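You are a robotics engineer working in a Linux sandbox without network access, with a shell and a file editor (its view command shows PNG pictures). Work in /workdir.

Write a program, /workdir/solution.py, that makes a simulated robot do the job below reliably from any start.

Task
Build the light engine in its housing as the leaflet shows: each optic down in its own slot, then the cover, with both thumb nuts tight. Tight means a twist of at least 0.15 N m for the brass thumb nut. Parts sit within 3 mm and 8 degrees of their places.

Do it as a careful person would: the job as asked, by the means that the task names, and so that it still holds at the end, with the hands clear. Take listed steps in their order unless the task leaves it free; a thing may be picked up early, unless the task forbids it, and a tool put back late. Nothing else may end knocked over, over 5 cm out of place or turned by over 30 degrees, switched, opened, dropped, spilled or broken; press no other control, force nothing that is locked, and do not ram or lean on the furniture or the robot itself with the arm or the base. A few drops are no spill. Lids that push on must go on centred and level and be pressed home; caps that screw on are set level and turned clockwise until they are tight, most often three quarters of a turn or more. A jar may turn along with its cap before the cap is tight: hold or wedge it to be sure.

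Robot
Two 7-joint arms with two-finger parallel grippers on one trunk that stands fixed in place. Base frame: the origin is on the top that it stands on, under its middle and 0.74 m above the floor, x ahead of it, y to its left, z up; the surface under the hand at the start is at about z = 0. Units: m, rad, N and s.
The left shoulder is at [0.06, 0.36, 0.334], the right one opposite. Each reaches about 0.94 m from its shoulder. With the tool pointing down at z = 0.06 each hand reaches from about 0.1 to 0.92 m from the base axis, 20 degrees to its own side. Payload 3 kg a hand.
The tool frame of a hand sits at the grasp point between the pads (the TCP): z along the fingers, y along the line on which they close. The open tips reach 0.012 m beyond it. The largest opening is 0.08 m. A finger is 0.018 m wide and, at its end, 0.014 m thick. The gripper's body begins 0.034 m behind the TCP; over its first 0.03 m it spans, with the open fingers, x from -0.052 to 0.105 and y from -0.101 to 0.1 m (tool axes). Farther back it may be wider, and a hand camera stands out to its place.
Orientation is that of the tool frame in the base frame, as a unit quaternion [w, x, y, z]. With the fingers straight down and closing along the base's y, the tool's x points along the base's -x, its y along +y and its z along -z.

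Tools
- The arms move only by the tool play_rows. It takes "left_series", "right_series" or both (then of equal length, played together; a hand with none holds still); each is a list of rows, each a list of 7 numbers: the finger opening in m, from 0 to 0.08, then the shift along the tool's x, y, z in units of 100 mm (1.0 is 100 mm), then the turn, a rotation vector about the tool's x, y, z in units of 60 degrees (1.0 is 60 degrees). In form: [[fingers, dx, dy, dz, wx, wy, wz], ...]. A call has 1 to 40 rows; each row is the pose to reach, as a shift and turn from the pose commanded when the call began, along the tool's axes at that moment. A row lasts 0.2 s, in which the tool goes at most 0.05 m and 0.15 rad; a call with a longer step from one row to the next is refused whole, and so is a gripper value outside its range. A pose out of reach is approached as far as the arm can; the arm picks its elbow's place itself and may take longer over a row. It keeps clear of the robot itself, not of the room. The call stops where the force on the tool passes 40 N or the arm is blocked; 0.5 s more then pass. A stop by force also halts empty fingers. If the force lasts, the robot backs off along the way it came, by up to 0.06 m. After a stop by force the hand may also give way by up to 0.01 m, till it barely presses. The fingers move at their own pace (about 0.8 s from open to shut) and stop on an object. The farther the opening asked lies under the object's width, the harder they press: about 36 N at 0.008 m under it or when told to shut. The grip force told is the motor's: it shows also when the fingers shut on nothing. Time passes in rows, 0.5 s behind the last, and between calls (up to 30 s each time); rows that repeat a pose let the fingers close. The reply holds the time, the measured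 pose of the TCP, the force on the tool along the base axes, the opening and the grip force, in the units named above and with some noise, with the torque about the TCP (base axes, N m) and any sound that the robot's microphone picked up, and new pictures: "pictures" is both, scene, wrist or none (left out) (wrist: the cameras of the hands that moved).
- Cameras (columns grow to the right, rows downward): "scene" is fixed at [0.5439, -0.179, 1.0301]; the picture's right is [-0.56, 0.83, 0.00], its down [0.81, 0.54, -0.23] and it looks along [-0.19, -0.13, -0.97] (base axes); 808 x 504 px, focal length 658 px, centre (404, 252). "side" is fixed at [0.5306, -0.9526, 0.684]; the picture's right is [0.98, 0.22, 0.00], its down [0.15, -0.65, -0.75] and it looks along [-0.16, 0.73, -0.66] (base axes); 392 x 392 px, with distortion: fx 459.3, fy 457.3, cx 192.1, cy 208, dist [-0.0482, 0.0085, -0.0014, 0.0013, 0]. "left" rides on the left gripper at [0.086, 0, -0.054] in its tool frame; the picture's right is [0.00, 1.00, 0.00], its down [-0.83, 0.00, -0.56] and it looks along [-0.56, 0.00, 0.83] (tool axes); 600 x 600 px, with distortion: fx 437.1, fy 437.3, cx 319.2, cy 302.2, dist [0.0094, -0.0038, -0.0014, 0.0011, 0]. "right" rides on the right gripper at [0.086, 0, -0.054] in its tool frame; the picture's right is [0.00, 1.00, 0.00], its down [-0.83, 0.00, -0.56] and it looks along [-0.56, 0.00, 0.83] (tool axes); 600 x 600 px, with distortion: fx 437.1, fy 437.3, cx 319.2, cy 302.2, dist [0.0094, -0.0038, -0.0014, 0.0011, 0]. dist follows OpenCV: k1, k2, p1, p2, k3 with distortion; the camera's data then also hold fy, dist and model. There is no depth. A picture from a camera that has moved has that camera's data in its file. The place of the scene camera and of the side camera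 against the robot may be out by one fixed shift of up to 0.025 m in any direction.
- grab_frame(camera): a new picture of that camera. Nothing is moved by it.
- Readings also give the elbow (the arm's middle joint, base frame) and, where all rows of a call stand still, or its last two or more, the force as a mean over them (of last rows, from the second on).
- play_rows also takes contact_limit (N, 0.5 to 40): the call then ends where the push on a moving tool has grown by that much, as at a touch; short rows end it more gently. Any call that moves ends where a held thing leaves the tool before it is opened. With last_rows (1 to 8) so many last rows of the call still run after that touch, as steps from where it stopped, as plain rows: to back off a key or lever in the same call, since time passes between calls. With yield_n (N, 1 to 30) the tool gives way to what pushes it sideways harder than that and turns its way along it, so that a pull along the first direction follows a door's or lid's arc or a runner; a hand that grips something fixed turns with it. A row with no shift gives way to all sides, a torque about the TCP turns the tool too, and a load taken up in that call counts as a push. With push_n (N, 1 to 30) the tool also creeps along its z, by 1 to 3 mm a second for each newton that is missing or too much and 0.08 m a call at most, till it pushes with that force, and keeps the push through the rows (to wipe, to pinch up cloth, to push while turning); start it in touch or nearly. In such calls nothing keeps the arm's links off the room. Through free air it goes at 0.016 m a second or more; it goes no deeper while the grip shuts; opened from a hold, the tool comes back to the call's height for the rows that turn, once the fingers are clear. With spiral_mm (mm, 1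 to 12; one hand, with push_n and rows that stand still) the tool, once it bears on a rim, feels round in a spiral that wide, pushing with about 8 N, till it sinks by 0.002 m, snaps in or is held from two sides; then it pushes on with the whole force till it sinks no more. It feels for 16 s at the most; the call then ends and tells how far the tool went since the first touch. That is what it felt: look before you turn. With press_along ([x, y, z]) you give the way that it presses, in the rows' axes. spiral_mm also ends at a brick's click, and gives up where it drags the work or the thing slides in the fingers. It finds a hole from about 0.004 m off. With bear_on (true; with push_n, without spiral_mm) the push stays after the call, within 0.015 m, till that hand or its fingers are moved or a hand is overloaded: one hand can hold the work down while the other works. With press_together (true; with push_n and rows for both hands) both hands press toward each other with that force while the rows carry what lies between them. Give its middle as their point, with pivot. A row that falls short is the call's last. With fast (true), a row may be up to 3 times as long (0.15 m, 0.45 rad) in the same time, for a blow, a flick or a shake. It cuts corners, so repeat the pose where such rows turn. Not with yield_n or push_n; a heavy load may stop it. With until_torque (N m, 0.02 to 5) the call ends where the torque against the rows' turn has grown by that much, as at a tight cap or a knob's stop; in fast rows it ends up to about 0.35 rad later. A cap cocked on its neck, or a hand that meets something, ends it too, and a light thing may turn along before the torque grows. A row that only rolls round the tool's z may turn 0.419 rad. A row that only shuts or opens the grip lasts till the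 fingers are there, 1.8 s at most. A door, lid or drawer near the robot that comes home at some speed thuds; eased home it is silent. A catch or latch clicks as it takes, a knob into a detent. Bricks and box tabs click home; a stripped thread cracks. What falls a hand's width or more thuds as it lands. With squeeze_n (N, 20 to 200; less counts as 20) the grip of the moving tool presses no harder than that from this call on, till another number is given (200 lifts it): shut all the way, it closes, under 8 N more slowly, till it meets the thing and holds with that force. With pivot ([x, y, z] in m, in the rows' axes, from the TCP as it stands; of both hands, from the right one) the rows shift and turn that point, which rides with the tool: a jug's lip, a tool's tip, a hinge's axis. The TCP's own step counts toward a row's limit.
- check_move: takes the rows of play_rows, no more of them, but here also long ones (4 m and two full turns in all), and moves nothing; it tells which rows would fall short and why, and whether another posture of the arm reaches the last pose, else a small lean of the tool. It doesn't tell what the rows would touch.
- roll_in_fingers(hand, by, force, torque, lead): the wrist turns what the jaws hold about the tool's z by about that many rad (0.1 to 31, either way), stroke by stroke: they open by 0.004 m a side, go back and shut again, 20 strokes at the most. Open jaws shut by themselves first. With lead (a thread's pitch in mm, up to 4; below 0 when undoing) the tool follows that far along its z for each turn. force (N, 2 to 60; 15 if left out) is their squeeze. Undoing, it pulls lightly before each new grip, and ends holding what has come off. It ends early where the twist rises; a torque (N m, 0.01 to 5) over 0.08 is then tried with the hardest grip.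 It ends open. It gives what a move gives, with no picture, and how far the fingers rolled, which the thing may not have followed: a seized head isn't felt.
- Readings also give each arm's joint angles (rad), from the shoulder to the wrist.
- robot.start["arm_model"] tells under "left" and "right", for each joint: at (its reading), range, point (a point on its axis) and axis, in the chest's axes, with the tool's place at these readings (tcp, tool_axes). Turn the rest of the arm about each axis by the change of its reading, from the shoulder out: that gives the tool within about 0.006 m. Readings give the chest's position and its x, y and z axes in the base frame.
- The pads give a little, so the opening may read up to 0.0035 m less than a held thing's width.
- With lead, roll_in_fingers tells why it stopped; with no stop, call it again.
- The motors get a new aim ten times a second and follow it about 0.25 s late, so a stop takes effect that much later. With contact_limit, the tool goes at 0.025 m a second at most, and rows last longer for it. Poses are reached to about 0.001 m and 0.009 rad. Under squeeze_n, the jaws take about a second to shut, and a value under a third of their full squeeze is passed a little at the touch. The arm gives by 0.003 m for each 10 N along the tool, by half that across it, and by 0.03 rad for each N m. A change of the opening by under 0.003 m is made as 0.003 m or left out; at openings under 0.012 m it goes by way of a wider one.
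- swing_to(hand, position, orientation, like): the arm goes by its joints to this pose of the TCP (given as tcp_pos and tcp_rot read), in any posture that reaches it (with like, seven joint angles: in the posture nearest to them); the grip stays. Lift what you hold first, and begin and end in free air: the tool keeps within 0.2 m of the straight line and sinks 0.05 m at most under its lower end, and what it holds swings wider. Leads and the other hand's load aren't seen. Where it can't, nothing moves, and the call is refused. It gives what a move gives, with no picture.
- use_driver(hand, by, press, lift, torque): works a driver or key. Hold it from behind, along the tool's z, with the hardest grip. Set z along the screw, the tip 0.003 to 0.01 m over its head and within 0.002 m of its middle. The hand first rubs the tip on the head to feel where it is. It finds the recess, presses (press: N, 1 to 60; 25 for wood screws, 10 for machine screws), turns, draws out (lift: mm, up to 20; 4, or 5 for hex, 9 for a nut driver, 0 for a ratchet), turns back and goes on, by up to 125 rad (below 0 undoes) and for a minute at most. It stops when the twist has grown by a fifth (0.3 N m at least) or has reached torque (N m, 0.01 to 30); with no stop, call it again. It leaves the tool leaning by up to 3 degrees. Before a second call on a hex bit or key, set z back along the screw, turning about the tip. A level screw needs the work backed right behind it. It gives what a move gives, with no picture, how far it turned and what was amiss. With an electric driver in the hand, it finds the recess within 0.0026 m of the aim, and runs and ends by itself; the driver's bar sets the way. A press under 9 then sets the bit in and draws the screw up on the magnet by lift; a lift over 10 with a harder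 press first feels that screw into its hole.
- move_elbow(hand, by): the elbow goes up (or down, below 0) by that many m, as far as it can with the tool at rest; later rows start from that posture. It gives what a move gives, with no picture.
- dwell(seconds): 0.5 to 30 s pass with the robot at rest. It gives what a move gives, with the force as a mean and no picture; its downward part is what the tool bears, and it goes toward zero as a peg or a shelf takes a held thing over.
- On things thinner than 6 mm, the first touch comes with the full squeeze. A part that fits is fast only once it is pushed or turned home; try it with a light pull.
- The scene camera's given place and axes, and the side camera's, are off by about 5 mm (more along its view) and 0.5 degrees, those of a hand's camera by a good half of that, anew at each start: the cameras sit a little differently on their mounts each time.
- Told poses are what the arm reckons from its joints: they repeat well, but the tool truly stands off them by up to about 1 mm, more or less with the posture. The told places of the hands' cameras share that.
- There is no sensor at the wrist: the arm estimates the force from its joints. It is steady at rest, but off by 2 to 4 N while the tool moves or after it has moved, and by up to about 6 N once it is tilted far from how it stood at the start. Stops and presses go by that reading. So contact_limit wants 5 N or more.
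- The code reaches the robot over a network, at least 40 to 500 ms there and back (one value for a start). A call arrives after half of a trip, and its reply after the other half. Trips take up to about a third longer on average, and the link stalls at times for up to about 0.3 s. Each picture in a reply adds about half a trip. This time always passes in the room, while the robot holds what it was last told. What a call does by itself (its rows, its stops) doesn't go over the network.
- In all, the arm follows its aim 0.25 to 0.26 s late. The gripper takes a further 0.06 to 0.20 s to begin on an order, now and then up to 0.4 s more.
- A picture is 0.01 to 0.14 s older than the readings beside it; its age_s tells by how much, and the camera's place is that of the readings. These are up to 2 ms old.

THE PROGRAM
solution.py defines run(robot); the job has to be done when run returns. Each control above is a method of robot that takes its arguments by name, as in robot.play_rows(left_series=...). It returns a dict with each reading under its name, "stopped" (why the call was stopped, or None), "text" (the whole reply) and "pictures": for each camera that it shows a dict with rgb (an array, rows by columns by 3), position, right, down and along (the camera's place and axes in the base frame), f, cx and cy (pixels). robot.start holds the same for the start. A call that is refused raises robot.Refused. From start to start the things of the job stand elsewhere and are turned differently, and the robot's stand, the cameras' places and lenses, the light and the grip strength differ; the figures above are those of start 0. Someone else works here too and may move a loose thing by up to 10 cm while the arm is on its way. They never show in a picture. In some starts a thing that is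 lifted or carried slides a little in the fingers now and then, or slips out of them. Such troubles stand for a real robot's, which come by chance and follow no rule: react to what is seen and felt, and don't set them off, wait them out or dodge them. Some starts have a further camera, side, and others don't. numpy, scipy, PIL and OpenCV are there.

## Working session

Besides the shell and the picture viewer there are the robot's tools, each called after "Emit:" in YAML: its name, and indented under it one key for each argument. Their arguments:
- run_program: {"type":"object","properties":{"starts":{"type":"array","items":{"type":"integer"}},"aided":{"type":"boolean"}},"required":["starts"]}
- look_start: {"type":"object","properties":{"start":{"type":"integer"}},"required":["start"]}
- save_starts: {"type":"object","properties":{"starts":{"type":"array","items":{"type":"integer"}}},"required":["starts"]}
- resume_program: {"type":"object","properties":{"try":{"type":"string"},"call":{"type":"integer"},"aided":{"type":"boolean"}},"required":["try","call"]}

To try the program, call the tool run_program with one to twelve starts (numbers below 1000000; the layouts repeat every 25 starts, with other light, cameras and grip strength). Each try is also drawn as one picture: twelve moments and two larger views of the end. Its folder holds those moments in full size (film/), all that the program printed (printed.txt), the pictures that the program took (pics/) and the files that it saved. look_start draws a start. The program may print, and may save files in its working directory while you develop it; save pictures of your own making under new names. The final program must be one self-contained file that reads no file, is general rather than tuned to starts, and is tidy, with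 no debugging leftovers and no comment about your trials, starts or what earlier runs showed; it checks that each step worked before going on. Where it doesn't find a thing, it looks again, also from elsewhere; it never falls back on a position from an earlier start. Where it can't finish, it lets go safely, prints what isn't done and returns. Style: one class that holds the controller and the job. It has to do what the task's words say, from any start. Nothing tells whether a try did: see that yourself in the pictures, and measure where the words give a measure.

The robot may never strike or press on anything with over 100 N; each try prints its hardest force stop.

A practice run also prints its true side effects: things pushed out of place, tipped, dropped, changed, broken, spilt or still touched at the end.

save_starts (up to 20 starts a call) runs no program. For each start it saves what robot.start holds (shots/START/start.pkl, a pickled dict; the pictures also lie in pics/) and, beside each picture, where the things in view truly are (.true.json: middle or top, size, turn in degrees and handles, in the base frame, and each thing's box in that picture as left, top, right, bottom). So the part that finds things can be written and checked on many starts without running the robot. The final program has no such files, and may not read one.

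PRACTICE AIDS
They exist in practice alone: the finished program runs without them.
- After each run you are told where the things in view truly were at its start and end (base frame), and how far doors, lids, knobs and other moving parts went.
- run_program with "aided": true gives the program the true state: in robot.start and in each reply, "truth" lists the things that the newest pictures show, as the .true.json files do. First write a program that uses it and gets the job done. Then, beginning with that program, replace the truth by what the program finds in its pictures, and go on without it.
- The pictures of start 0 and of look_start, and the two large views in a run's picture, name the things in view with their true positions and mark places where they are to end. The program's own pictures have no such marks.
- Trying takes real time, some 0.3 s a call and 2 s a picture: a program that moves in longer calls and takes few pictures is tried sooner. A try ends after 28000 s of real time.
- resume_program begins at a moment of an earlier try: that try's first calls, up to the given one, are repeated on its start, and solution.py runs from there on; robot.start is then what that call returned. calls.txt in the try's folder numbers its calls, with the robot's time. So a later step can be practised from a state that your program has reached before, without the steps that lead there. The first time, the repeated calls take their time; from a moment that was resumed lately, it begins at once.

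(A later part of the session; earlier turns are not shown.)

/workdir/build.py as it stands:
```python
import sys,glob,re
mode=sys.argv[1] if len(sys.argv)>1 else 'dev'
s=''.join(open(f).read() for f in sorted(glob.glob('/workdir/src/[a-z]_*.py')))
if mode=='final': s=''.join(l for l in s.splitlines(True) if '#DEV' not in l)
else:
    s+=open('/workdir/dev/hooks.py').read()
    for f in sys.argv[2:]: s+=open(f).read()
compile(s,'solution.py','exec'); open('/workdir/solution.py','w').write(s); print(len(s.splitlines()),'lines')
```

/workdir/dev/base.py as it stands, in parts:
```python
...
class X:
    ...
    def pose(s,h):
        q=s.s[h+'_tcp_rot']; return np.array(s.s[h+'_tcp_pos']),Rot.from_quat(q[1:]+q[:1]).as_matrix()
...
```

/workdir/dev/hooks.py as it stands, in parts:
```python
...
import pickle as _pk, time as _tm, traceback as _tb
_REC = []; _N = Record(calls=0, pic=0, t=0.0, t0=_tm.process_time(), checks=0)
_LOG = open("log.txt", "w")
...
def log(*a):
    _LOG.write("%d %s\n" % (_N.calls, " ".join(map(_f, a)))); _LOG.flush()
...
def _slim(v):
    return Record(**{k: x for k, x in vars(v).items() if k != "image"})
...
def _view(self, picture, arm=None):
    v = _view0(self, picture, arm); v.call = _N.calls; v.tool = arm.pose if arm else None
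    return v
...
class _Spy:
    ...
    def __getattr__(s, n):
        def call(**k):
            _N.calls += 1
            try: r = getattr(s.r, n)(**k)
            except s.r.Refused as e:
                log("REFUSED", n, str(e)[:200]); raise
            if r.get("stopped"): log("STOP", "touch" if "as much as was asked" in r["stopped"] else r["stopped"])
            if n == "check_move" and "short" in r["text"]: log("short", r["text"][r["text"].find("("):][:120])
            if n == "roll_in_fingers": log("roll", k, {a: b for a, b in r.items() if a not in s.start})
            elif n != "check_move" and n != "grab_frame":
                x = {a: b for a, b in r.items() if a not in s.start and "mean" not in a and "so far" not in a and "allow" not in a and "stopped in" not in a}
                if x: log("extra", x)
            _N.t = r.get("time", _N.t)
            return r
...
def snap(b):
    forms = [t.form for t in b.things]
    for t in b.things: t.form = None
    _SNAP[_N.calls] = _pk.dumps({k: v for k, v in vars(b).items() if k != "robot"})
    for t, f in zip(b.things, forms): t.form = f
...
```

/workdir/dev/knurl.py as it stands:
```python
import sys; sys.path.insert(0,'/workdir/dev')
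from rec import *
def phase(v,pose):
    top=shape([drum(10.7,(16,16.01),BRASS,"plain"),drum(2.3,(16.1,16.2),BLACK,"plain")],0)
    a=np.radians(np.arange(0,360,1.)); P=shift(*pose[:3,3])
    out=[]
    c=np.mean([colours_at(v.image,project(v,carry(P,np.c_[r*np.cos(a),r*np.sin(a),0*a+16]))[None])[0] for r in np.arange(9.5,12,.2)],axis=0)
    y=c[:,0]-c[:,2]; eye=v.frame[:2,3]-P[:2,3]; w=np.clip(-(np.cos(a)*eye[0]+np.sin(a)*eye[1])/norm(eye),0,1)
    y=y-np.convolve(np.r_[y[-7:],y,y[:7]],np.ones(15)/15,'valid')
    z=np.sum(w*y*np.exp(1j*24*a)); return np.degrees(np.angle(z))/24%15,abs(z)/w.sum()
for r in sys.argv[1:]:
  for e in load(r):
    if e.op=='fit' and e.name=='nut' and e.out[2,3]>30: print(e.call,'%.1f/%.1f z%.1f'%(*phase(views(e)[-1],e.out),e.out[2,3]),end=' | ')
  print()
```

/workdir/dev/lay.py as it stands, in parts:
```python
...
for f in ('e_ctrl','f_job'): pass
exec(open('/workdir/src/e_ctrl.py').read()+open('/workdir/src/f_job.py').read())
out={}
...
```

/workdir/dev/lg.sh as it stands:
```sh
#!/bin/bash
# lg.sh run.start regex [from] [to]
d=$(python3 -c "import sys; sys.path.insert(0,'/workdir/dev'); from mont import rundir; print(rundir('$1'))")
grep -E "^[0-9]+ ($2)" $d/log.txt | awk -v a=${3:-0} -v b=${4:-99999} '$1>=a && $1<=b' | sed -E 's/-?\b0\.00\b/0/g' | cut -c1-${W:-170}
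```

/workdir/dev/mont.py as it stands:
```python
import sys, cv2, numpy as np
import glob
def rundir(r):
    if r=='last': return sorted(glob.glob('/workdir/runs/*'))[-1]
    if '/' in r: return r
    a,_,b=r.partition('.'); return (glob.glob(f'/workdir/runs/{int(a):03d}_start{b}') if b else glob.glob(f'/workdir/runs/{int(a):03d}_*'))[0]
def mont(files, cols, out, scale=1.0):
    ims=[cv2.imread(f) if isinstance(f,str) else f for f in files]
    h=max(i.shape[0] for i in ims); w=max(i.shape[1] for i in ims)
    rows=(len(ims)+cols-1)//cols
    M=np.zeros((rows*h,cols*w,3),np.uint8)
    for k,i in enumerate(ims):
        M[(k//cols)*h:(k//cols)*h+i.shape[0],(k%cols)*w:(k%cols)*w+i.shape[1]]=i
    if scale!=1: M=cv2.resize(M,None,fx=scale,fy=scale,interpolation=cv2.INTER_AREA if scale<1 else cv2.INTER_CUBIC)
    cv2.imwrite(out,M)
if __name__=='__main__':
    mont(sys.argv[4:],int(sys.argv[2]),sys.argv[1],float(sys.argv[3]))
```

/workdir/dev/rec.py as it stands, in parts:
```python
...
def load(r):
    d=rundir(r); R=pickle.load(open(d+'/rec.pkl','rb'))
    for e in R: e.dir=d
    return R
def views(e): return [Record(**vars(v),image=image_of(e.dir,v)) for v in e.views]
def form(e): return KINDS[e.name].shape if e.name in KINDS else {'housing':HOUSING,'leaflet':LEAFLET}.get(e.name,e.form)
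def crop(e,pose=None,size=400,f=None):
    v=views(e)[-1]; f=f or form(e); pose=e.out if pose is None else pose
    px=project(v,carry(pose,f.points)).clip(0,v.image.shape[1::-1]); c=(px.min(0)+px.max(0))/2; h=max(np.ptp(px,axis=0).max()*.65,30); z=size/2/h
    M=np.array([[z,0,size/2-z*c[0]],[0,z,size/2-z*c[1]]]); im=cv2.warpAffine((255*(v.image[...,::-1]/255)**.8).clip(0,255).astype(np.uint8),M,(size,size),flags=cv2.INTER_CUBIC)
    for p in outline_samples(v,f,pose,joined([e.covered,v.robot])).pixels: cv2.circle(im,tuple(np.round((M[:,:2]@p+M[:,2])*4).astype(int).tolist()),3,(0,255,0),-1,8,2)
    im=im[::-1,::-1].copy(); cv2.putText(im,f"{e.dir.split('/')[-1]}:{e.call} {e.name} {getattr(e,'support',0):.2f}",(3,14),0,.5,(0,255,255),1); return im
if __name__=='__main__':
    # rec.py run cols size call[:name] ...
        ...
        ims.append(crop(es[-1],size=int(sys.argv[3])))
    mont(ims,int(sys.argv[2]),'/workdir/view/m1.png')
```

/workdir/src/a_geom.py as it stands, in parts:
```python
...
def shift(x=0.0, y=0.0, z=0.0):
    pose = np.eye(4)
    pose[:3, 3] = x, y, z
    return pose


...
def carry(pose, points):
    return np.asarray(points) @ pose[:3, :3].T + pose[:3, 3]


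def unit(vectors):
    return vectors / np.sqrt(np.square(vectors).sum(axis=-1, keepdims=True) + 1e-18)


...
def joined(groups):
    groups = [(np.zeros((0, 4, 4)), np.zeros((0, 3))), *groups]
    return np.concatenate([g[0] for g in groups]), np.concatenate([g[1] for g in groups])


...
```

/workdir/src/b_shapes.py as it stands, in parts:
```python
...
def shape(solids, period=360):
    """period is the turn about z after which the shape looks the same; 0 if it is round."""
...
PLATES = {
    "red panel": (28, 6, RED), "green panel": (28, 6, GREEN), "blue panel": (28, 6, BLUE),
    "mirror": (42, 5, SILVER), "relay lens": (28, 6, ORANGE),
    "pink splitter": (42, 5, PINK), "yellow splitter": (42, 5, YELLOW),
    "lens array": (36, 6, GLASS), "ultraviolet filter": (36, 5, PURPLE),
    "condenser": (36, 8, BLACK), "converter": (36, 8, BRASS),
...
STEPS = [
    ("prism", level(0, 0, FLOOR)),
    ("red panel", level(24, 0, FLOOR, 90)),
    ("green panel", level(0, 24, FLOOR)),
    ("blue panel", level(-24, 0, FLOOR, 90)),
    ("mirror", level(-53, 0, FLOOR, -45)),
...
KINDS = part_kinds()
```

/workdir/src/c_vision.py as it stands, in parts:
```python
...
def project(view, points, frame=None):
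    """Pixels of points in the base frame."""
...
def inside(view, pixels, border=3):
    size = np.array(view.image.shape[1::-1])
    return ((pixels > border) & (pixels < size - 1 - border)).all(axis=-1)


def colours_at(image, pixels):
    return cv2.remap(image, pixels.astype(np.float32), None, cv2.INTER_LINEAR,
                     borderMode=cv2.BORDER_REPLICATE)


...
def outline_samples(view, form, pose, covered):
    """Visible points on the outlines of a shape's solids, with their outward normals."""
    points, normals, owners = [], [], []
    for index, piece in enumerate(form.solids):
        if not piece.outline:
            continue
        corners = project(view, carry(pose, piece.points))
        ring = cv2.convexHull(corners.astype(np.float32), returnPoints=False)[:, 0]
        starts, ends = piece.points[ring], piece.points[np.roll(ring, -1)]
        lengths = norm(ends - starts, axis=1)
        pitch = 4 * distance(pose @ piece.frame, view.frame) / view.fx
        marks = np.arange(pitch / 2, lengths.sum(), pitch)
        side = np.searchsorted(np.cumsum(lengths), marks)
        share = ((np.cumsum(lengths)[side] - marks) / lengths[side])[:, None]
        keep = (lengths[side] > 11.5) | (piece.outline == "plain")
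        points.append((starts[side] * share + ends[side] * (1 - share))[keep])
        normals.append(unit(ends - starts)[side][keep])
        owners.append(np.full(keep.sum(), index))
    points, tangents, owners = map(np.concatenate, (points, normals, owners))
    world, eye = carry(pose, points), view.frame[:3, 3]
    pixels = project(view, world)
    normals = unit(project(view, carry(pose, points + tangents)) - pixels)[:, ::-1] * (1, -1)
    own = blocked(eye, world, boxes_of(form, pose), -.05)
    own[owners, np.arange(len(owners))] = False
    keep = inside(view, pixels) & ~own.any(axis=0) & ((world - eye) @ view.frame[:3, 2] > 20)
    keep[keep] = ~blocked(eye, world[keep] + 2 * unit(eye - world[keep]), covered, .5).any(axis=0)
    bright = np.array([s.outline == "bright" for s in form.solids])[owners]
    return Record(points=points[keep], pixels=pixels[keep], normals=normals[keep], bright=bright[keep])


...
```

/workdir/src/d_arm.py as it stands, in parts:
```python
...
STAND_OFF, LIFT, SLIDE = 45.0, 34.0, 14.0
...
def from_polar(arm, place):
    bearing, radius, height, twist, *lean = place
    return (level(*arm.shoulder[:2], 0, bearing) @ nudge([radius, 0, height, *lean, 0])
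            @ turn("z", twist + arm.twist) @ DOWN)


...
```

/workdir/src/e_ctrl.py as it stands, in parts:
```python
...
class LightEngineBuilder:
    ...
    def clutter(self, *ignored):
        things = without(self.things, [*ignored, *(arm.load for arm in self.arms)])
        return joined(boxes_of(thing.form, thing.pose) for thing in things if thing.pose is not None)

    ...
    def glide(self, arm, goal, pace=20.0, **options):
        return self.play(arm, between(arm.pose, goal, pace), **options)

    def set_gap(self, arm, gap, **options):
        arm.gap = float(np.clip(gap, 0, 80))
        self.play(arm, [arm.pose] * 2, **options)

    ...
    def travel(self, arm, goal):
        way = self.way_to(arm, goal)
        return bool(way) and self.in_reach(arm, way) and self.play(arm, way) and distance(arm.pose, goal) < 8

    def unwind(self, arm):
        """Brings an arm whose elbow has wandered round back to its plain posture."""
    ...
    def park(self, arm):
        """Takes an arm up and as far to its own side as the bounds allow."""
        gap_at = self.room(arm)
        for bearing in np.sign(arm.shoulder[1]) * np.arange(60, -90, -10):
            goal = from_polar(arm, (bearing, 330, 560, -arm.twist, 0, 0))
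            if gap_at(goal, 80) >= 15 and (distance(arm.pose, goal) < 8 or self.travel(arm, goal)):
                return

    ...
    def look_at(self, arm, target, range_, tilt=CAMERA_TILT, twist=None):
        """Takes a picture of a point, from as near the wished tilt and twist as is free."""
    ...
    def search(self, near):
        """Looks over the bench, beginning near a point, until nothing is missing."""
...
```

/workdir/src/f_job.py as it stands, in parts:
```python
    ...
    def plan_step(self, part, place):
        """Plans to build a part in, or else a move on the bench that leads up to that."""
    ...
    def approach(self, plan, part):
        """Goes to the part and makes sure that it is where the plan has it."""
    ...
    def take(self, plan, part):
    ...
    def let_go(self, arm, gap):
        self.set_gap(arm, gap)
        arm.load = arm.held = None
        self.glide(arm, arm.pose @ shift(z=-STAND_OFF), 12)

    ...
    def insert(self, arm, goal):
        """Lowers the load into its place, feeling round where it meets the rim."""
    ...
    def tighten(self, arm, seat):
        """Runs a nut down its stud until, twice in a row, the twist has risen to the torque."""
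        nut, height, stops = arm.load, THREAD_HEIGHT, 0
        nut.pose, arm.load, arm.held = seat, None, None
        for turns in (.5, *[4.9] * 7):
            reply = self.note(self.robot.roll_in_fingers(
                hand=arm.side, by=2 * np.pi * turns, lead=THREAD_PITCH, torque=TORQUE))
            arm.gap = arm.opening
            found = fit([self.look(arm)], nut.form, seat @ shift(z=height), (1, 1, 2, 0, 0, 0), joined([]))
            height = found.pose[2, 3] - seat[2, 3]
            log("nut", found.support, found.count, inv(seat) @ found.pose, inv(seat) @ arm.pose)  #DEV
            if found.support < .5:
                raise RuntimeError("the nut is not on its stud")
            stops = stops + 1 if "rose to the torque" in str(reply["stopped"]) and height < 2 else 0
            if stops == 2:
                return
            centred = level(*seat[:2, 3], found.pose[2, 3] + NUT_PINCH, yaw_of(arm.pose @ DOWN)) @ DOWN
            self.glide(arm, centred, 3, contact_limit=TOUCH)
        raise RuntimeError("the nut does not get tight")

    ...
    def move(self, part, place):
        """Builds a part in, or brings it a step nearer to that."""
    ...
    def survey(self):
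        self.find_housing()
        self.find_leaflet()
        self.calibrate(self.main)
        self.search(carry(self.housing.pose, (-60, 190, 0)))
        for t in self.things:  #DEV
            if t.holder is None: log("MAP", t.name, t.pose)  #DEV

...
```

```bash
cd /workdir && python3 - <<'EOF'
p='src/e_ctrl.py'; s=open(p).read()
s=s.replace('''        for bearing in np.sign(arm.shoulder[1]) * np.arange(60, -90, -10):
            goal = from_polar(arm, (bearing, 330, 560, -arm.twist, 0, 0))''','''        for bearing, radius in product(np.sign(arm.shoulder[1]) * np.arange(60, -90, -10), (460, 330)):
            goal = from_polar(arm, (bearing, radius, 560, -arm.twist, 0, 0))''')
open(p,'w').write(s)
p='src/f_job.py'; s=open(p).read()
s=s.replace('and height < 2 else 0','and height < 3.5 else 0')
open(p,'w').write(s)
EOF
cat > dev/x5.py <<'EOF'
def DEV_MAIN(b):
    b.survey(); seed=int(abs(b.rack.pose[0,3])*1000); dice=np.random.default_rng(seed); mode=seed%3; log("MODE",mode); DROPS=[]
    for k,(name,place) in enumerate(STEPS):
      part=next(p for p in b.parts if p.name==name and p.place is None)
      try:
        loose=part.holder is None
        if (mode<2 and k%2==mode and not loose) or (mode==2 and k in (1,2,4,5,8,10,12,13)):
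            b.move(part,place); continue
        b.unwind(b.active)
        if part.pose is None: b.search(b.active.pose[:3,3])
        plan=b.plan_step(part,place); arm=plan.arm
        if plan.part is not part: continue
        b.approach(plan,part); b.take(plan,part)
        if mode==2: b.travel(arm,shift(z=LIFT)@plan.goal@plan.grip.pose)
        b.glide(arm,shift(*dice.normal(0,2,2),dice.uniform(10,55))@arm.pose)
        last=arm.pose@arm.held; arm.load=None; b.set_gap(arm,plan.grip.width+20); part.pose=None; b.let_go(arm,80); spot=last[:3,3]*(1,1,0)+(0,0,15); vs=[]
        for twist,tilt,range_ in ((-100,10,230),(0,10,230),(100,10,230),(None,34,470)):
            v=b.look_at(arm,spot,range_,tilt,twist)
            if v: vs.append(v); v.sum=int(v.image.astype(np.int64).sum())
        DROPS.append(Record(name=name,last=last,views=[_slim(v) for v in vs],covered=b.clutter(part),truth=_N.truth,call=_N.calls)); snap(b)
        log("DROP",name,len(vs))
        _pk.dump(DROPS,open("drops.pkl","wb"))
      except RuntimeError as e:
        log("SETBACK",e)
        if b.active.load: b.active.load=None; b.let_go(b.active,50)
      finally:
        part.place=place
EOF
python3 - <<'EOF'
p='/workdir/dev/hooks.py'; s=open(p).read()
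s=s.replace('''            _N.t = r.get("time", _N.t)''','''            _N.t = r.get("time", _N.t); _N.truth = r.get("truth") or _N.truth''').replace('checks=0)','truth=None)')
s=s.replace('''log("roll", k, {a: b for a, b in r.items() if a not in s.start})''','''log("roll", r["fingers rolled"], r["strokes"], r.get("sound", ""))''')
s=s.replace('v.call = _N.calls;','v.call = _N.calls; v.sum = int(v.image.astype(np.int64).sum());')
open(p,'w').write(s)
EOF
python3 build.py dev dev/x5.py
```

```text
1429 lines
```

Emit:
run_program:
  starts: [2,3,4,5]
  aided: true

```text
start 2: the program ran to its end; ended at 717 s after 469 calls; force stops 0; side effects: none; picture: runs/020_start2/film.png
truly, at the start (base frame, m): ultraviolet filter middle [0.504, -0.415, 0.027], turned -68.0 degrees; lens array middle [0.415, -0.451, 0.027], turned -68.0 degrees; lens array middle [0.469, -0.5, 0.027], turned -68.0 degrees; polarising converter middle [0.558, -0.465, 0.027], turned -68.0 degrees; condenser middle [0.38, -0.536, 0.027], turned -68.0 degrees; yellow colour splitter middle [0.439, -0.512, 0.027], turned -68.0 degrees; pink colour splitter middle [0.444, -0.439, 0.027], turned -68.0 degrees; fold mirror middle [0.355, -0.474, 0.027], turned -68.0 degrees; fold mirror middle [0.528, -0.477, 0.027], turned -68.0 degrees; fold mirror middle [0.534, -0.404, 0.027], turned -68.0 degrees; relay lens middle [0.474, -0.427, 0.027], turned -68.0 degrees; blue picture panel middle [0.499, -0.489, 0.034], turned -68.0 degrees; green picture panel middle [0.385, -0.463, 0.034], turned -68.0 degrees; red picture panel middle [0.409, -0.524, 0.034], turned -68.0 degrees; cross prism middle [0.512, -0.19, 0.017], turned -15.0 degrees; flanged objective middle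 [0.538, -0.257, 0.02], turned 114.0 degrees
truly, at the end (base frame, m): ultraviolet filter middle [0.465, -0.37, 0.003], turned 104.0 degrees; lens array middle [0.392, -0.457, 0.027], turned -67.0 degrees; lens array middle [0.314, -0.134, 0.031], turned 45.0 degrees; polarising converter middle [0.583, -0.554, 0.018], turned -58.0 degrees; condenser middle [0.348, -0.169, 0.031], turned 45.0 degrees; yellow colour splitter middle [0.379, -0.199, 0.031], turned -90.0 degrees; pink colour splitter middle [0.448, -0.434, 0.016], turned -67.0 degrees; fold mirror middle [0.355, -0.474, 0.027], turned -68.0 degrees; fold mirror middle [0.591, -0.65, 0.019], turned -75.0 degrees; fold mirror middle [0.406, -0.323, 0.031], turned 0.0 degrees; relay lens middle [0.43, -0.299, 0.031], turned -45.0 degrees; blue picture panel middle [0.352, -0.268, 0.038], turned 45.0 degrees; green picture panel middle [0.383, -0.463, 0.034], turned -68.0 degrees; red picture panel middle [0.409, -0.524, 0.034], turned -68.0 degrees; cross prism middle [0.511, -0.19, 0.017], turned -14.0 degrees; flanged objective middle [0.544, -0.258, 0.02], turned -57.0 degrees

start 3: the program ran to its end; ended at 817 s after 489 calls; force stops 0; side effects: none; picture: runs/020_start3/film.png
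truly, at the start (base frame, m): ultraviolet filter middle [0.538, -0.34, 0.027], turned -40.0 degrees; lens array middle [0.476, -0.414, 0.027], turned -40.0 degrees; lens array middle [0.547, -0.432, 0.027], turned -40.0 degrees; polarising converter middle [0.609, -0.359, 0.027], turned -40.0 degrees; condenser middle [0.485, -0.505, 0.027], turned -40.0 degrees; yellow colour splitter middle [0.526, -0.456, 0.027], turned -40.0 degrees; pink colour splitter middle [0.496, -0.389, 0.027], turned -40.0 degrees; fold mirror middle [0.435, -0.463, 0.027], turned -40.0 degrees; fold mirror middle [0.588, -0.383, 0.027], turned -40.0 degrees; fold mirror middle [0.558, -0.316, 0.027], turned -40.0 degrees; relay lens middle [0.517, -0.365, 0.027], turned -40.0 degrees; blue picture panel middle [0.568, -0.407, 0.034], turned -40.0 degrees; green picture panel middle [0.455, -0.438, 0.034], turned -40.0 degrees; red picture panel middle [0.506, -0.481, 0.034], turned -40.0 degrees; cross prism middle [0.095, 0.11, 0.017], turned -124.0 degrees; flanged objective middle [0.179, -0.2, 0.02], turned -36.0 degrees
truly, at the end (base frame, m): ultraviolet filter middle [0.279, -0.1, 0.031], turned 45.0 degrees; lens array middle [0.296, -0.117, 0.031], turned 45.0 degrees; lens array middle [0.538, -0.383, 0.017], turned -117.0 degrees; polarising converter middle [0.331, -0.151, 0.031], turned 45.0 degrees; condenser middle [0.431, -0.502, 0.009], turned 85.0 degrees; yellow colour splitter middle [0.485, -0.457, 0.02], turned 30.0 degrees; pink colour splitter middle [0.416, -0.237, 0.031], turned -90.0 degrees; fold mirror middle [0.331, -0.247, 0.031], turned -90.0 degrees; fold mirror middle [0.454, -0.274, 0.031], turned -90.0 degrees; fold mirror middle [0.558,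 -0.315, 0.027], turned -40.0 degrees; relay lens middle [0.499, -0.367, 0.018], turned 29.0 degrees; blue picture panel middle [0.601, -0.462, 0.003], turned 69.0 degrees; green picture panel middle [0.385, -0.268, 0.038], turned -45.0 degrees; red picture panel middle [0.628, -0.585, 0.014], turned 138.0 degrees; cross prism middle [0.12, 0.086, 0.013], turned -103.0 degrees; flanged objective middle [0.162, -0.196, 0.02], turned 148.0 degrees

start 4: the program ran to its end; ended at 885 s after 477 calls; force stops 0; side effects: none; picture: runs/020_start4/film.png
truly, at the start (base frame, m): ultraviolet filter middle [0.62, -0.369, 0.027], turned -78.0 degrees; lens array middle [0.526, -0.389, 0.027], turned -78.0 degrees; lens array middle [0.571, -0.447, 0.027], turned -78.0 degrees; polarising converter middle [0.665, -0.427, 0.027], turned -78.0 degrees; condenser middle [0.477, -0.466, 0.027], turned -78.0 degrees; yellow colour splitter middle [0.539, -0.453, 0.027], turned -78.0 degrees; pink colour splitter middle [0.557, -0.382, 0.027], turned -78.0 degrees; fold mirror middle [0.463, -0.402, 0.027], turned -78.0 degrees; fold mirror middle [0.633, -0.434, 0.027], turned -78.0 degrees; fold mirror middle [0.651, -0.363, 0.027], turned -78.0 degrees; relay lens middle [0.589, -0.376, 0.027], turned -78.0 degrees; blue picture panel middle [0.602, -0.44, 0.034], turned -78.0 degrees; green picture panel middle [0.495, -0.395, 0.034], turned -78.0 degrees; red picture panel middle [0.508, -0.46, 0.034], turned -78.0 degrees; cross prism middle [0.163, -0.225, 0.017], turned 178.0 degrees; flanged objective middle [0.257, -0.406, 0.02], turned -94.0 degrees
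truly, at the end (base frame, m): ultraviolet filter middle [0.279, -0.1, 0.031], turned 45.0 degrees; lens array middle [0.296, -0.117, 0.031], turned 45.0 degrees; lens array middle [0.546, -0.208, 0.003], turned 123.0 degrees; polarising converter middle [0.327, -0.145, 0.031], turned 33.0 degrees; condenser middle [0.348, -0.169, 0.031], turned 45.0 degrees; yellow colour splitter middle [0.357, -0.204, 0.022], turned 135.0 degrees; pink colour splitter middle [0.417, -0.236, 0.031], turned -90.0 degrees; fold mirror middle [0.331, -0.247, 0.031], turned -90.0 degrees; fold mirror middle [0.454, -0.277, 0.039], turned -90.0 degrees; fold mirror middle [0.406, -0.323, 0.031], turned 0.0 degrees; relay lens middle [0.426, -0.299, 0.024], turned -50.0 degrees; blue picture panel middle [0.352, -0.268, 0.038], turned 45.0 degrees; green picture panel middle [0.385, -0.268, 0.038], turned -45.0 degrees; red picture panel middle [0.385, -0.301, 0.038], turned -135.0 degrees; cross prism middle [0.216, -0.226, 0.017], turned 176.0 degrees; flanged objective middle [0.279, -0.318, 0.024], turned 97.0 degrees

start 5: the program ran to its end; ended at 764 s after 459 calls; force stops 0; side effects: none; picture: runs/020_start5/film.png
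truly, at the start (base frame, m): ultraviolet filter middle [0.408, -0.374, 0.027], turned -27.0 degrees; lens array middle [0.364, -0.459, 0.027], turned -27.0 degrees; lens array middle [0.438, -0.461, 0.027], turned -27.0 degrees; polarising converter middle [0.481, -0.375, 0.027], turned -27.0 degrees; condenser middle [0.394, -0.546, 0.027], turned -27.0 degrees; yellow colour splitter middle [0.423, -0.489, 0.027], turned -27.0 degrees; pink colour splitter middle [0.379, -0.43, 0.027], turned -27.0 degrees; fold mirror middle [0.335, -0.516, 0.027], turned -27.0 degrees; fold mirror middle [0.467, -0.404, 0.027], turned -27.0 degrees; fold mirror middle [0.423, -0.345, 0.027], turned -27.0 degrees; relay lens middle [0.393, -0.402, 0.027], turned -27.0 degrees; blue picture panel middle [0.452, -0.432, 0.034], turned -27.0 degrees; green picture panel middle [0.35, -0.487, 0.034], turned -27.0 degrees; red picture panel middle [0.408, -0.518, 0.034], turned -27.0 degrees; cross prism middle [0.17, -0.277, 0.017], turned -159.0 degrees; flanged objective middle [0.266, -0.366, 0.02], turned -5.0 degrees
truly, at the end (base frame, m): ultraviolet filter middle [0.408, -0.374, 0.027], turned -27.0 degrees; lens array middle [0.366, -0.467, 0.017], turned -113.0 degrees; lens array middle [0.242, -0.063, 0.031], turned 45.0 degrees; polarising converter middle [0.482, -0.373, 0.027], turned -27.0 degrees; condenser middle [0.278, -0.099, 0.031], turned 45.0 degrees; yellow colour splitter middle [0.309, -0.128, 0.031], turned 90.0 degrees; pink colour splitter middle [0.311, -0.454, 0.007], turned 65.0 degrees; fold mirror middle [0.341, -0.505, 0.019], turned 33.0 degrees; fold mirror middle [0.446, -0.37, 0.025], turned -36.0 degrees; fold mirror middle [0.335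, -0.252, 0.031], turned 0.0 degrees; relay lens middle [0.359, -0.228, 0.031], turned -45.0 degrees; blue picture panel middle [0.281, -0.197, 0.038], turned 45.0 degrees; green picture panel middle [0.266, -0.444, 0.003], turned 144.0 degrees; red picture panel middle [0.315, -0.231, 0.038], turned 45.0 degrees; cross prism middle [0.17, -0.277, 0.017], turned -159.0 degrees; flanged objective middle [0.287, -0.382, 0.02], turned -53.0 degrees
```

```bash
cd /workdir; for s in 2 3 4 5; do W=150 dev/lg.sh 020.$s "MODE|SETB|CRASH|STOP [^t]" | tr '\n' ';'; echo; done; cat > dev/drops.py <<'EOF'
import sys; sys.path.insert(0,'/workdir/dev')
from rec import *
TN={'mirror':'fold mirror','converter':'polarising converter','prism':'cross prism','objective':'flanged objective'}
def tname(n): return TN.get(n,n.replace(' panel',' picture panel').replace(' splitter',' colour splitter'))
def drops(*runs):
    out=[]
    for r in runs or ('020.2','020.3','020.4','020.5'):
        d=rundir(r)
        for e in pickle.load(open(d+'/drops.pkl','rb')):
            e.dir=d; e.run=r; out.append(e)
    return out
if __name__=='__main__':
    D=drops(); print(len(D)); print(str(D[0].truth)[:700])
EOF
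python3 dev/drops.py
```

```text
80 MODE 1;111 SETBACK the red panel is not where it was;162 SETBACK the fingers did not close on the mirror;469 SETBACK the nut is not where it was;
53 MODE 0;
53 MODE 2;61 SETBACK the prism is not where it was;449 SETBACK the nut is not where it was;
50 MODE 1;67 STOP stopped in row 1 (left hand): the arm was blocked (forearm on something outside); the commanded pose is now the measured one;69 SETBACK the fingers did not close on the prism;343 SETBACK the converter is not where it was;
41
[{'name': 'ultraviolet filter', 'centre': [0.504, -0.415, 0.027], 'size': [0.036, 0.005, 0.038], 'yaw': -68.0, 'tilt': 0, 'foot_top_z': [0.008, 0.046]}, {'name': 'lens array', 'centre': [0.415, -0.451, 0.027], 'size': [0.036, 0.006, 0.038], 'yaw': -68.0, 'tilt': 0, 'foot_top_z': [0.008, 0.046]}, {'name': 'lens array', 'centre': [0.469, -0.5, 0.027], 'size': [0.036, 0.006, 0.038], 'yaw': -68.0, 'tilt': 0, 'foot_top_z': [0.008, 0.046]}, {'name': 'polarising converter', 'centre': [0.558, -0.465, 0.027], 'size': [0.036, 0.008, 0.038], 'yaw': -68.0, 'tilt': 0, 'foot_top_z': [0.008, 0.046]}, {'name': 'condenser', 'centre': [0.38, -0.536, 0.027], 'size': [0.036, 0.008, 0.038], 'yaw': -68.0, 'tilt':
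```

```bash
cd /workdir && cat > dev/drops.py <<'EOF'
import sys; sys.path.insert(0,'/workdir/dev')
from rec import *
TN={'mirror':'fold mirror','converter':'polarising converter','prism':'cross prism','objective':'flanged objective'}
def tname(n): return TN.get(n,n.replace(' panel',' picture panel').replace(' splitter',' colour splitter'))
def drops(*runs):
    out=[]
    for r in runs or ('020.2','020.3','020.4','020.5'):
        d=rundir(r); prev=[]
        for e in pickle.load(open(d+'/drops.pkl','rb')):
            e.dir=d; e.run=r; out.append(e); e.true=None
            c=[t for t in e.truth if t['name']==tname(e.name)]
            big=e.covered[0][np.sort(e.covered[1],axis=1)[:,1]>13][:,:3,3]
            c=[t for t in c if min(norm(np.vstack([big,*prev])-1000*np.array(t['centre']),axis=1))>3.5]
            if c: e.true=min(c,key=lambda t:norm(1000*np.array(t['centre'])-e.last[:3,3])); e.at=1000*np.array(e.true['centre']); prev.append(e.at)
    return out
def cut(v,at,size=200,mm=100,items=(),text=''):
    c=project(v,at); z=norm(v.frame[:3,3]-at)/437*size/mm
    M=np.array([[z,0,size/2-z*c[0]],[0,z,size/2-z*c[1]]]); im=cv2.warpAffine((255*(v.image[...,::-1]/255)**.8).astype(np.uint8),M,(size,size),flags=cv2.INTER_CUBIC)
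    for f,T,cov in items:
        for p in outline_samples(v,f,T,joined([cov,v.robot])).pixels: cv2.circle(im,tuple(np.round((M[:,:2]@p+M[:,2])*4).astype(int).tolist()),3,(0,255,0),-1,8,2)
    im=im[::-1,::-1].copy(); cv2.putText(im,text,(2,12),0,.42,(0,255,255),1); return im
if __name__=='__main__':
    ims=[]
    for i,e in enumerate(drops()):
        vs=views(e); at=e.at if e.true else e.last[:3,3]*(1,1,0)
        ok=[v for v in vs if inside(v,project(v,at),40)] or vs[-1:]
        ims.append(cut(ok[0] if e.true else vs[-1],at,190,100 if e.true else 420,text=f"{i} {e.name[:9]} "+(f"t{e.true['tilt']} d{norm((at-e.last[:3,3])[:2]):.0f} h{e.last[2,3]:.0f}" if e.true else '')))
    mont(ims,9,'/workdir/view/m1.png')
EOF
python3 dev/drops.py
```

```text
(no output)
```

View /workdir/view/m1.png

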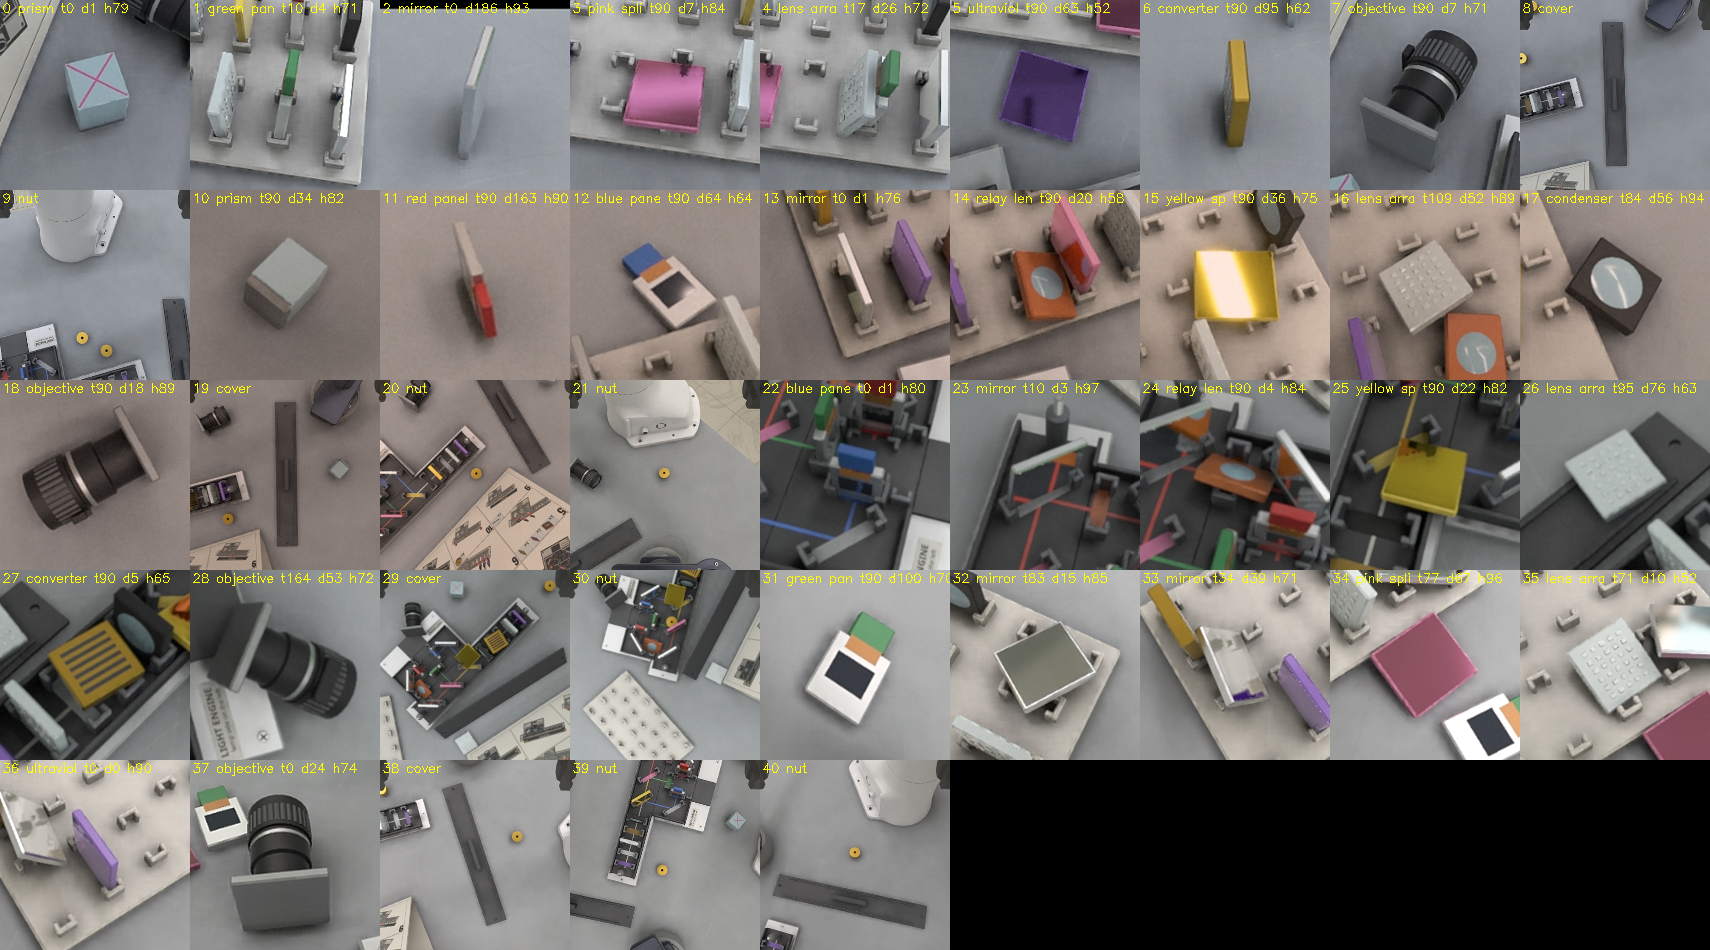

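```bash
cd /workdir && cat > dev/t9.py <<'EOF'
import sys; sys.path.insert(0,'/workdir/dev')
from rec import *
R=[e for r in ('019.0','019.11','020.3','020.2') for e in load(r) if e.op=='fit' and e.support>.7]
ims=[]
for name in ('red panel','mirror','pink splitter','relay lens','lens array','ultraviolet filter','condenser','converter'):
    def q(e):
        d=carry(inv(e.out),e.views[-1].frame[:3,3])-(0,0,20); return abs(d[1])/norm(d)**1.5
    for sgn in (1,-1):
        c=[e for e in R if e.name==name and sgn*carry(inv(e.out),e.views[-1].frame[:3,3])[1]>0 and e.out[2,3]<10]
        if not c: ims.append(np.zeros((216,192,3),np.uint8)); continue
        e=max(c,key=q); v=views(e)[-1]; t=PLATES[name][1]
        X,Z=np.meshgrid(np.arange(-24,24,.25)+.125,np.arange(51,-3,-.25)-.125); im=colours_at(v.image,project(v,carry(e.out,np.stack([X,0*X+sgn*t/2,Z],-1))))
        im=(255*(im[...,::-1]/255)**.7).astype(np.uint8).copy()
        for z in (0,19,38): im[int((51-z)*4),::6]=(0,255,0)
        ims.append(im)
ims=ims[::2]+ims[1::2]
for e in [e for e in R if e.name=='objective' and e.views[-1].frame[2,3]<260][:4]: 
    c=cv2.resize(crop(e,size=384),(384,384)); ims+= [c[84:300,:192],c[84:300,192:]]
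mont(ims,8,'/workdir/view/m1.png')
EOF
python3 dev/t9.py
```

```text
(no output)
```

View /workdir/view/m1.png

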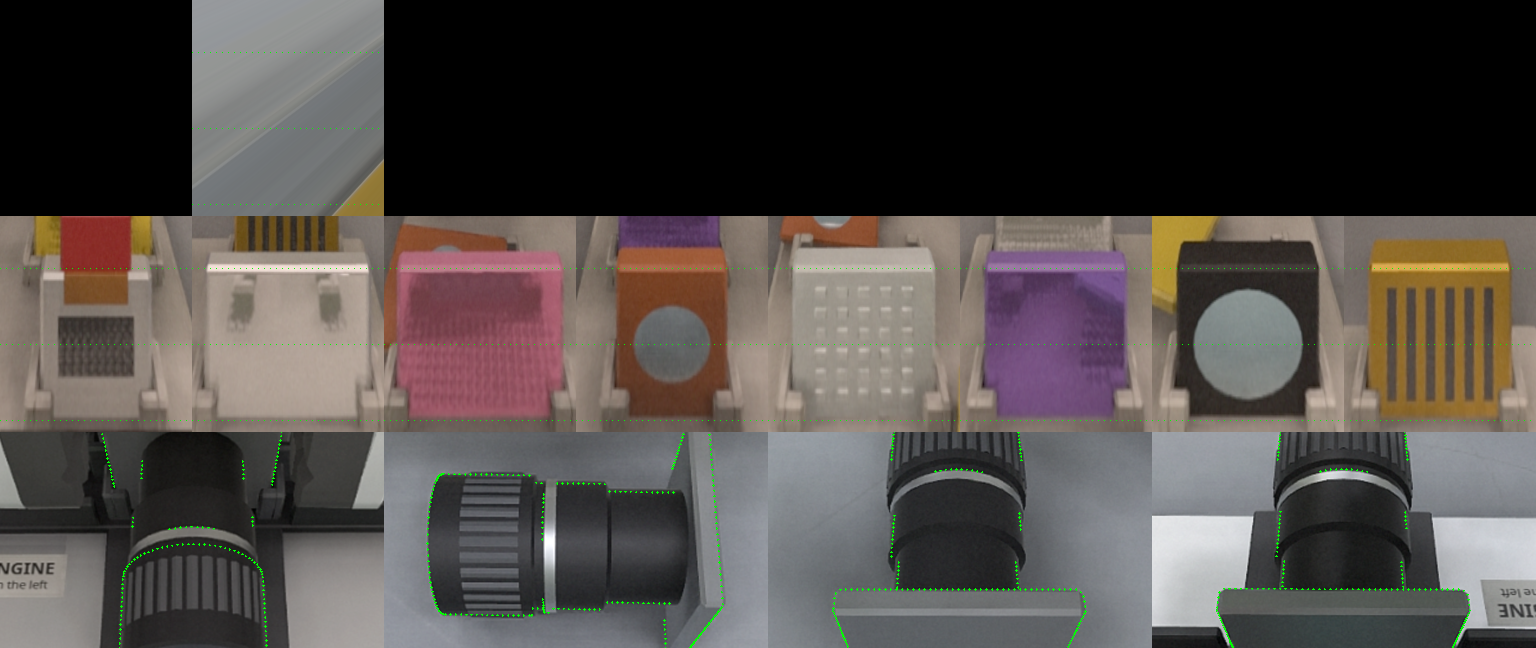

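```bash
cd /workdir && cat > dev/hunt.py <<'EOF'
def edge_maps(view, blur):
    """For each of eight directions, how near each pixel lies to an edge across that direction."""
    down, right = np.gradient(np.sqrt(cv2.GaussianBlur(view.image, (0, 0), 1) / view.table + .1), axis=(0, 1))
    straight, skew = (cv2.GaussianBlur(product_.sum(axis=2), (0, 0), 1.5)
                      for product_ in (right ** 2 - down ** 2, 2 * right * down))
    strength, direction = np.hypot(straight, skew), np.arctan2(skew, straight) / 2
    maps = []
    for way in np.arange(8) * np.pi / 8:
        edges = strength / (strength + C0 ** 2) * np.exp(-(np.sin(direction - way) / .3) ** 2)
        near = cv2.GaussianBlur(cv2.dilate(edges, np.ones((int(blur) | 1,) * 2, np.uint8)), (0, 0), blur * BL)
        maps.append(near - MEAN * cv2.blur(near, (int(12 * blur),) * 2))
    return np.pad(np.float32(maps)[:, 1:-1, 1:-1], ((0, 0), (1, 1), (1, 1)))

C0,BL,MEAN=.008,.6,.7
def rough_poses(views, form, centre, radius):
    """Poses, turned any way, in which a shape's outline lies near edges in all the pictures."""
    poses = np.tile(np.eye(4), (2000, 1, 1))
    poses[:, :3, :3] = Rotation.random(len(poses), 0).as_matrix()
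    poses[:, :3, 3] = -poses[:, :3, :3] @ form.middle
    poses[:, 2, 3] = -(poses[:, 2, :3] @ form.points.T).min(axis=1)
    tiles = [centre * (1, 1, 0) + (x, y, 0) for x, y in product(np.arange(40 - radius, radius, 80), repeat=2)]
    grid = np.array(list(product(range(-38, 40, 4), range(-38, 40, 4), (1, 9, 17, 25))))
    merits = np.zeros((len(tiles), len(poses), len(grid)), np.float32)
    for view in views:
        maps = edge_maps(view, 2.5 * view.fx / norm(view.frame[:3, 3] - centre))
        points, tangents = np.zeros((2, len(poses), 20, 3))
        for index, pose in enumerate(poses):
            samples = outline_samples(view, form, shift(*centre[:2]) @ pose, joined([]))
            some = np.linspace(0, len(samples.points), 20, endpoint=False).astype(int)
            points[index], tangents[index] = carry(pose, samples.points[some]), samples.tangents[some] @ pose[:3, :3].T
        for tile, merit in zip(tiles, merits):
            middle = tile + (0, 0, 10)
            pixels = project(view, middle + points)
            x, y = np.moveaxis(project(view, middle + points + tangents) - pixels, -1, 0)
            ways = np.round(np.arctan2(x, -y) * 8 / np.pi).astype(int) % 8
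            stride = (1, maps.shape[2])
            offsets = np.round(pixels - project(view, middle)).astype(int) @ stride + ways * maps[0].size
            anchors = project(view, tile + grid)
            seen, anchors = inside(view, anchors, 20), np.round(anchors).astype(int) @ stride
            for row, offset in zip(merit, offsets):
                row += maps.take(offset[:, None] + anchors, mode="clip").mean(axis=0) * seen
    best = merits.max(axis=2); out = []
    for flat in np.argsort(-best.ravel())[:3000]:
        tile, index = np.unravel_index(flat, best.shape)
        spot = tiles[tile] + grid[merits[tile, index].argmax()]
        if sum(norm((spot - other)[:2]) < 12 for _, other, _ in out) < 3:
            out.append((best[tile, index], spot, shift(*spot) @ poses[index]))
            if len(out) == 30: break
    return [(m, p) for m, _, p in out]
EOF
python3 - <<'EOF'
p='/workdir/src/c_vision.py'; s=open(p).read()
s=s.replace('''    points, normals, owners = [], [], []
''','''    points, tangents, owners = [], [], []
''').replace("normals.append(unit(ends - starts)[side][keep])","tangents.append(unit(ends - starts)[side][keep])").replace("map(np.concatenate, (points, normals, owners))","map(np.concatenate, (points, tangents, owners))")
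s=s.replace("return Record(points=points[keep], pixels=pixels[keep], normals=normals[keep], bright=bright[keep])","return Record(points=points[keep], tangents=tangents[keep], pixels=pixels[keep],\n                  normals=normals[keep], bright=bright[keep])")
open(p,'w').write(s)
EOF
cat > dev/t11.py <<'EOF'
import sys,os; os.environ['OMP_NUM_THREADS']='1'; sys.path.insert(0,'/workdir/dev')
from drops import *
cv2.setNumThreads(1)
exec(open('/workdir/dev/hunt.py').read())
D=drops()
for i in eval(sys.argv[1]):
    e=D[i]
    if not e.true or norm((e.at-e.last[:3,3])[:2])>110: continue
    vs=views(e)[:3]; f=KINDS[e.name].shape; t=time.time()
    c=rough_poses(vs,f,e.last[:3,3]*(1,1,0)+(0,0,15),120); t1=time.time()-t
    ds=[norm(carry(p,f.middle)-e.at) for m,p in c]; r=[k for k,d in enumerate(ds) if d<7]
    print(i,e.name,'rank',r[:3],'%.2f'%(c[r[0]][0] if r else 0),'top %.2f last %.2f'%(c[0][0],c[-1][0]),'%.0fs'%t1,flush=True)
EOF
(python3 dev/t11.py "range(0,38,2)" > /tmp/a.txt 2>&1 & python3 dev/t11.py "range(1,38,2)" > /tmp/b.txt 2>&1; wait); sort -n /tmp/a.txt /tmp/b.txt
```

```text
0 prism rank [0, 1, 2] 1.58 top 1.58 last 0.88 5s
1 green panel rank [1, 3] 1.13 top 1.15 last 0.97 6s
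3 pink splitter rank [0, 1, 2] 1.42 top 1.42 last 1.04 5s
4 lens array rank [14] 1.12 top 1.45 last 1.07 5s
5 ultraviolet filter rank [0, 1, 2] 1.63 top 1.63 last 0.95 5s
6 converter rank [4, 7, 8] 1.25 top 1.32 last 0.90 5s
7 objective rank [0, 1, 2] 1.19 top 1.19 last 0.73 8s
10 prism rank [0, 1, 2] 1.52 top 1.52 last 0.60 5s
12 blue panel rank [0, 1, 2] 1.32 top 1.32 last 0.92 6s
13 mirror rank [29] 1.03 top 1.28 last 1.03 5s
14 relay lens rank [8, 10, 12] 1.22 top 1.28 last 1.05 4s
15 yellow splitter rank [0, 1, 2] 1.64 top 1.64 last 0.98 5s
16 lens array rank [3, 4, 6] 1.46 top 1.51 last 1.02 5s
17 condenser rank [3, 4, 5] 1.39 top 1.69 last 0.90 5s
18 objective rank [2, 3] 0.98 top 0.98 last 0.67 8s
22 blue panel rank [20] 0.98 top 1.05 last 0.96 5s
23 mirror rank [4] 1.18 top 1.24 last 1.02 5s
24 relay lens rank [0, 1, 2] 1.32 top 1.32 last 1.08 5s
25 yellow splitter rank [0, 1, 2] 1.52 top 1.52 last 1.05 5s
26 lens array rank [0, 1, 5] 1.58 top 1.58 last 1.02 5s
27 converter rank [6, 8, 9] 1.29 top 1.58 last 1.01 5s
28 objective rank [0, 5] 1.29 top 1.29 last 0.80 8s
31 green panel rank [0, 1] 1.29 top 1.29 last 1.03 5s
32 mirror rank [0, 1, 2] 1.60 top 1.60 last 0.96 5s
33 mirror rank [3, 6] 1.20 top 1.26 last 1.00 5s
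34 pink splitter rank [0, 1, 3] 1.55 top 1.55 last 1.13 5s
35 lens array rank [5, 8, 9] 1.46 top 1.58 last 1.17 5s
36 ultraviolet filter rank [3, 4, 6] 1.30 top 1.37 last 1.03 5s
37 objective rank [0, 2] 1.09 top 1.09 last 0.70 8s
```

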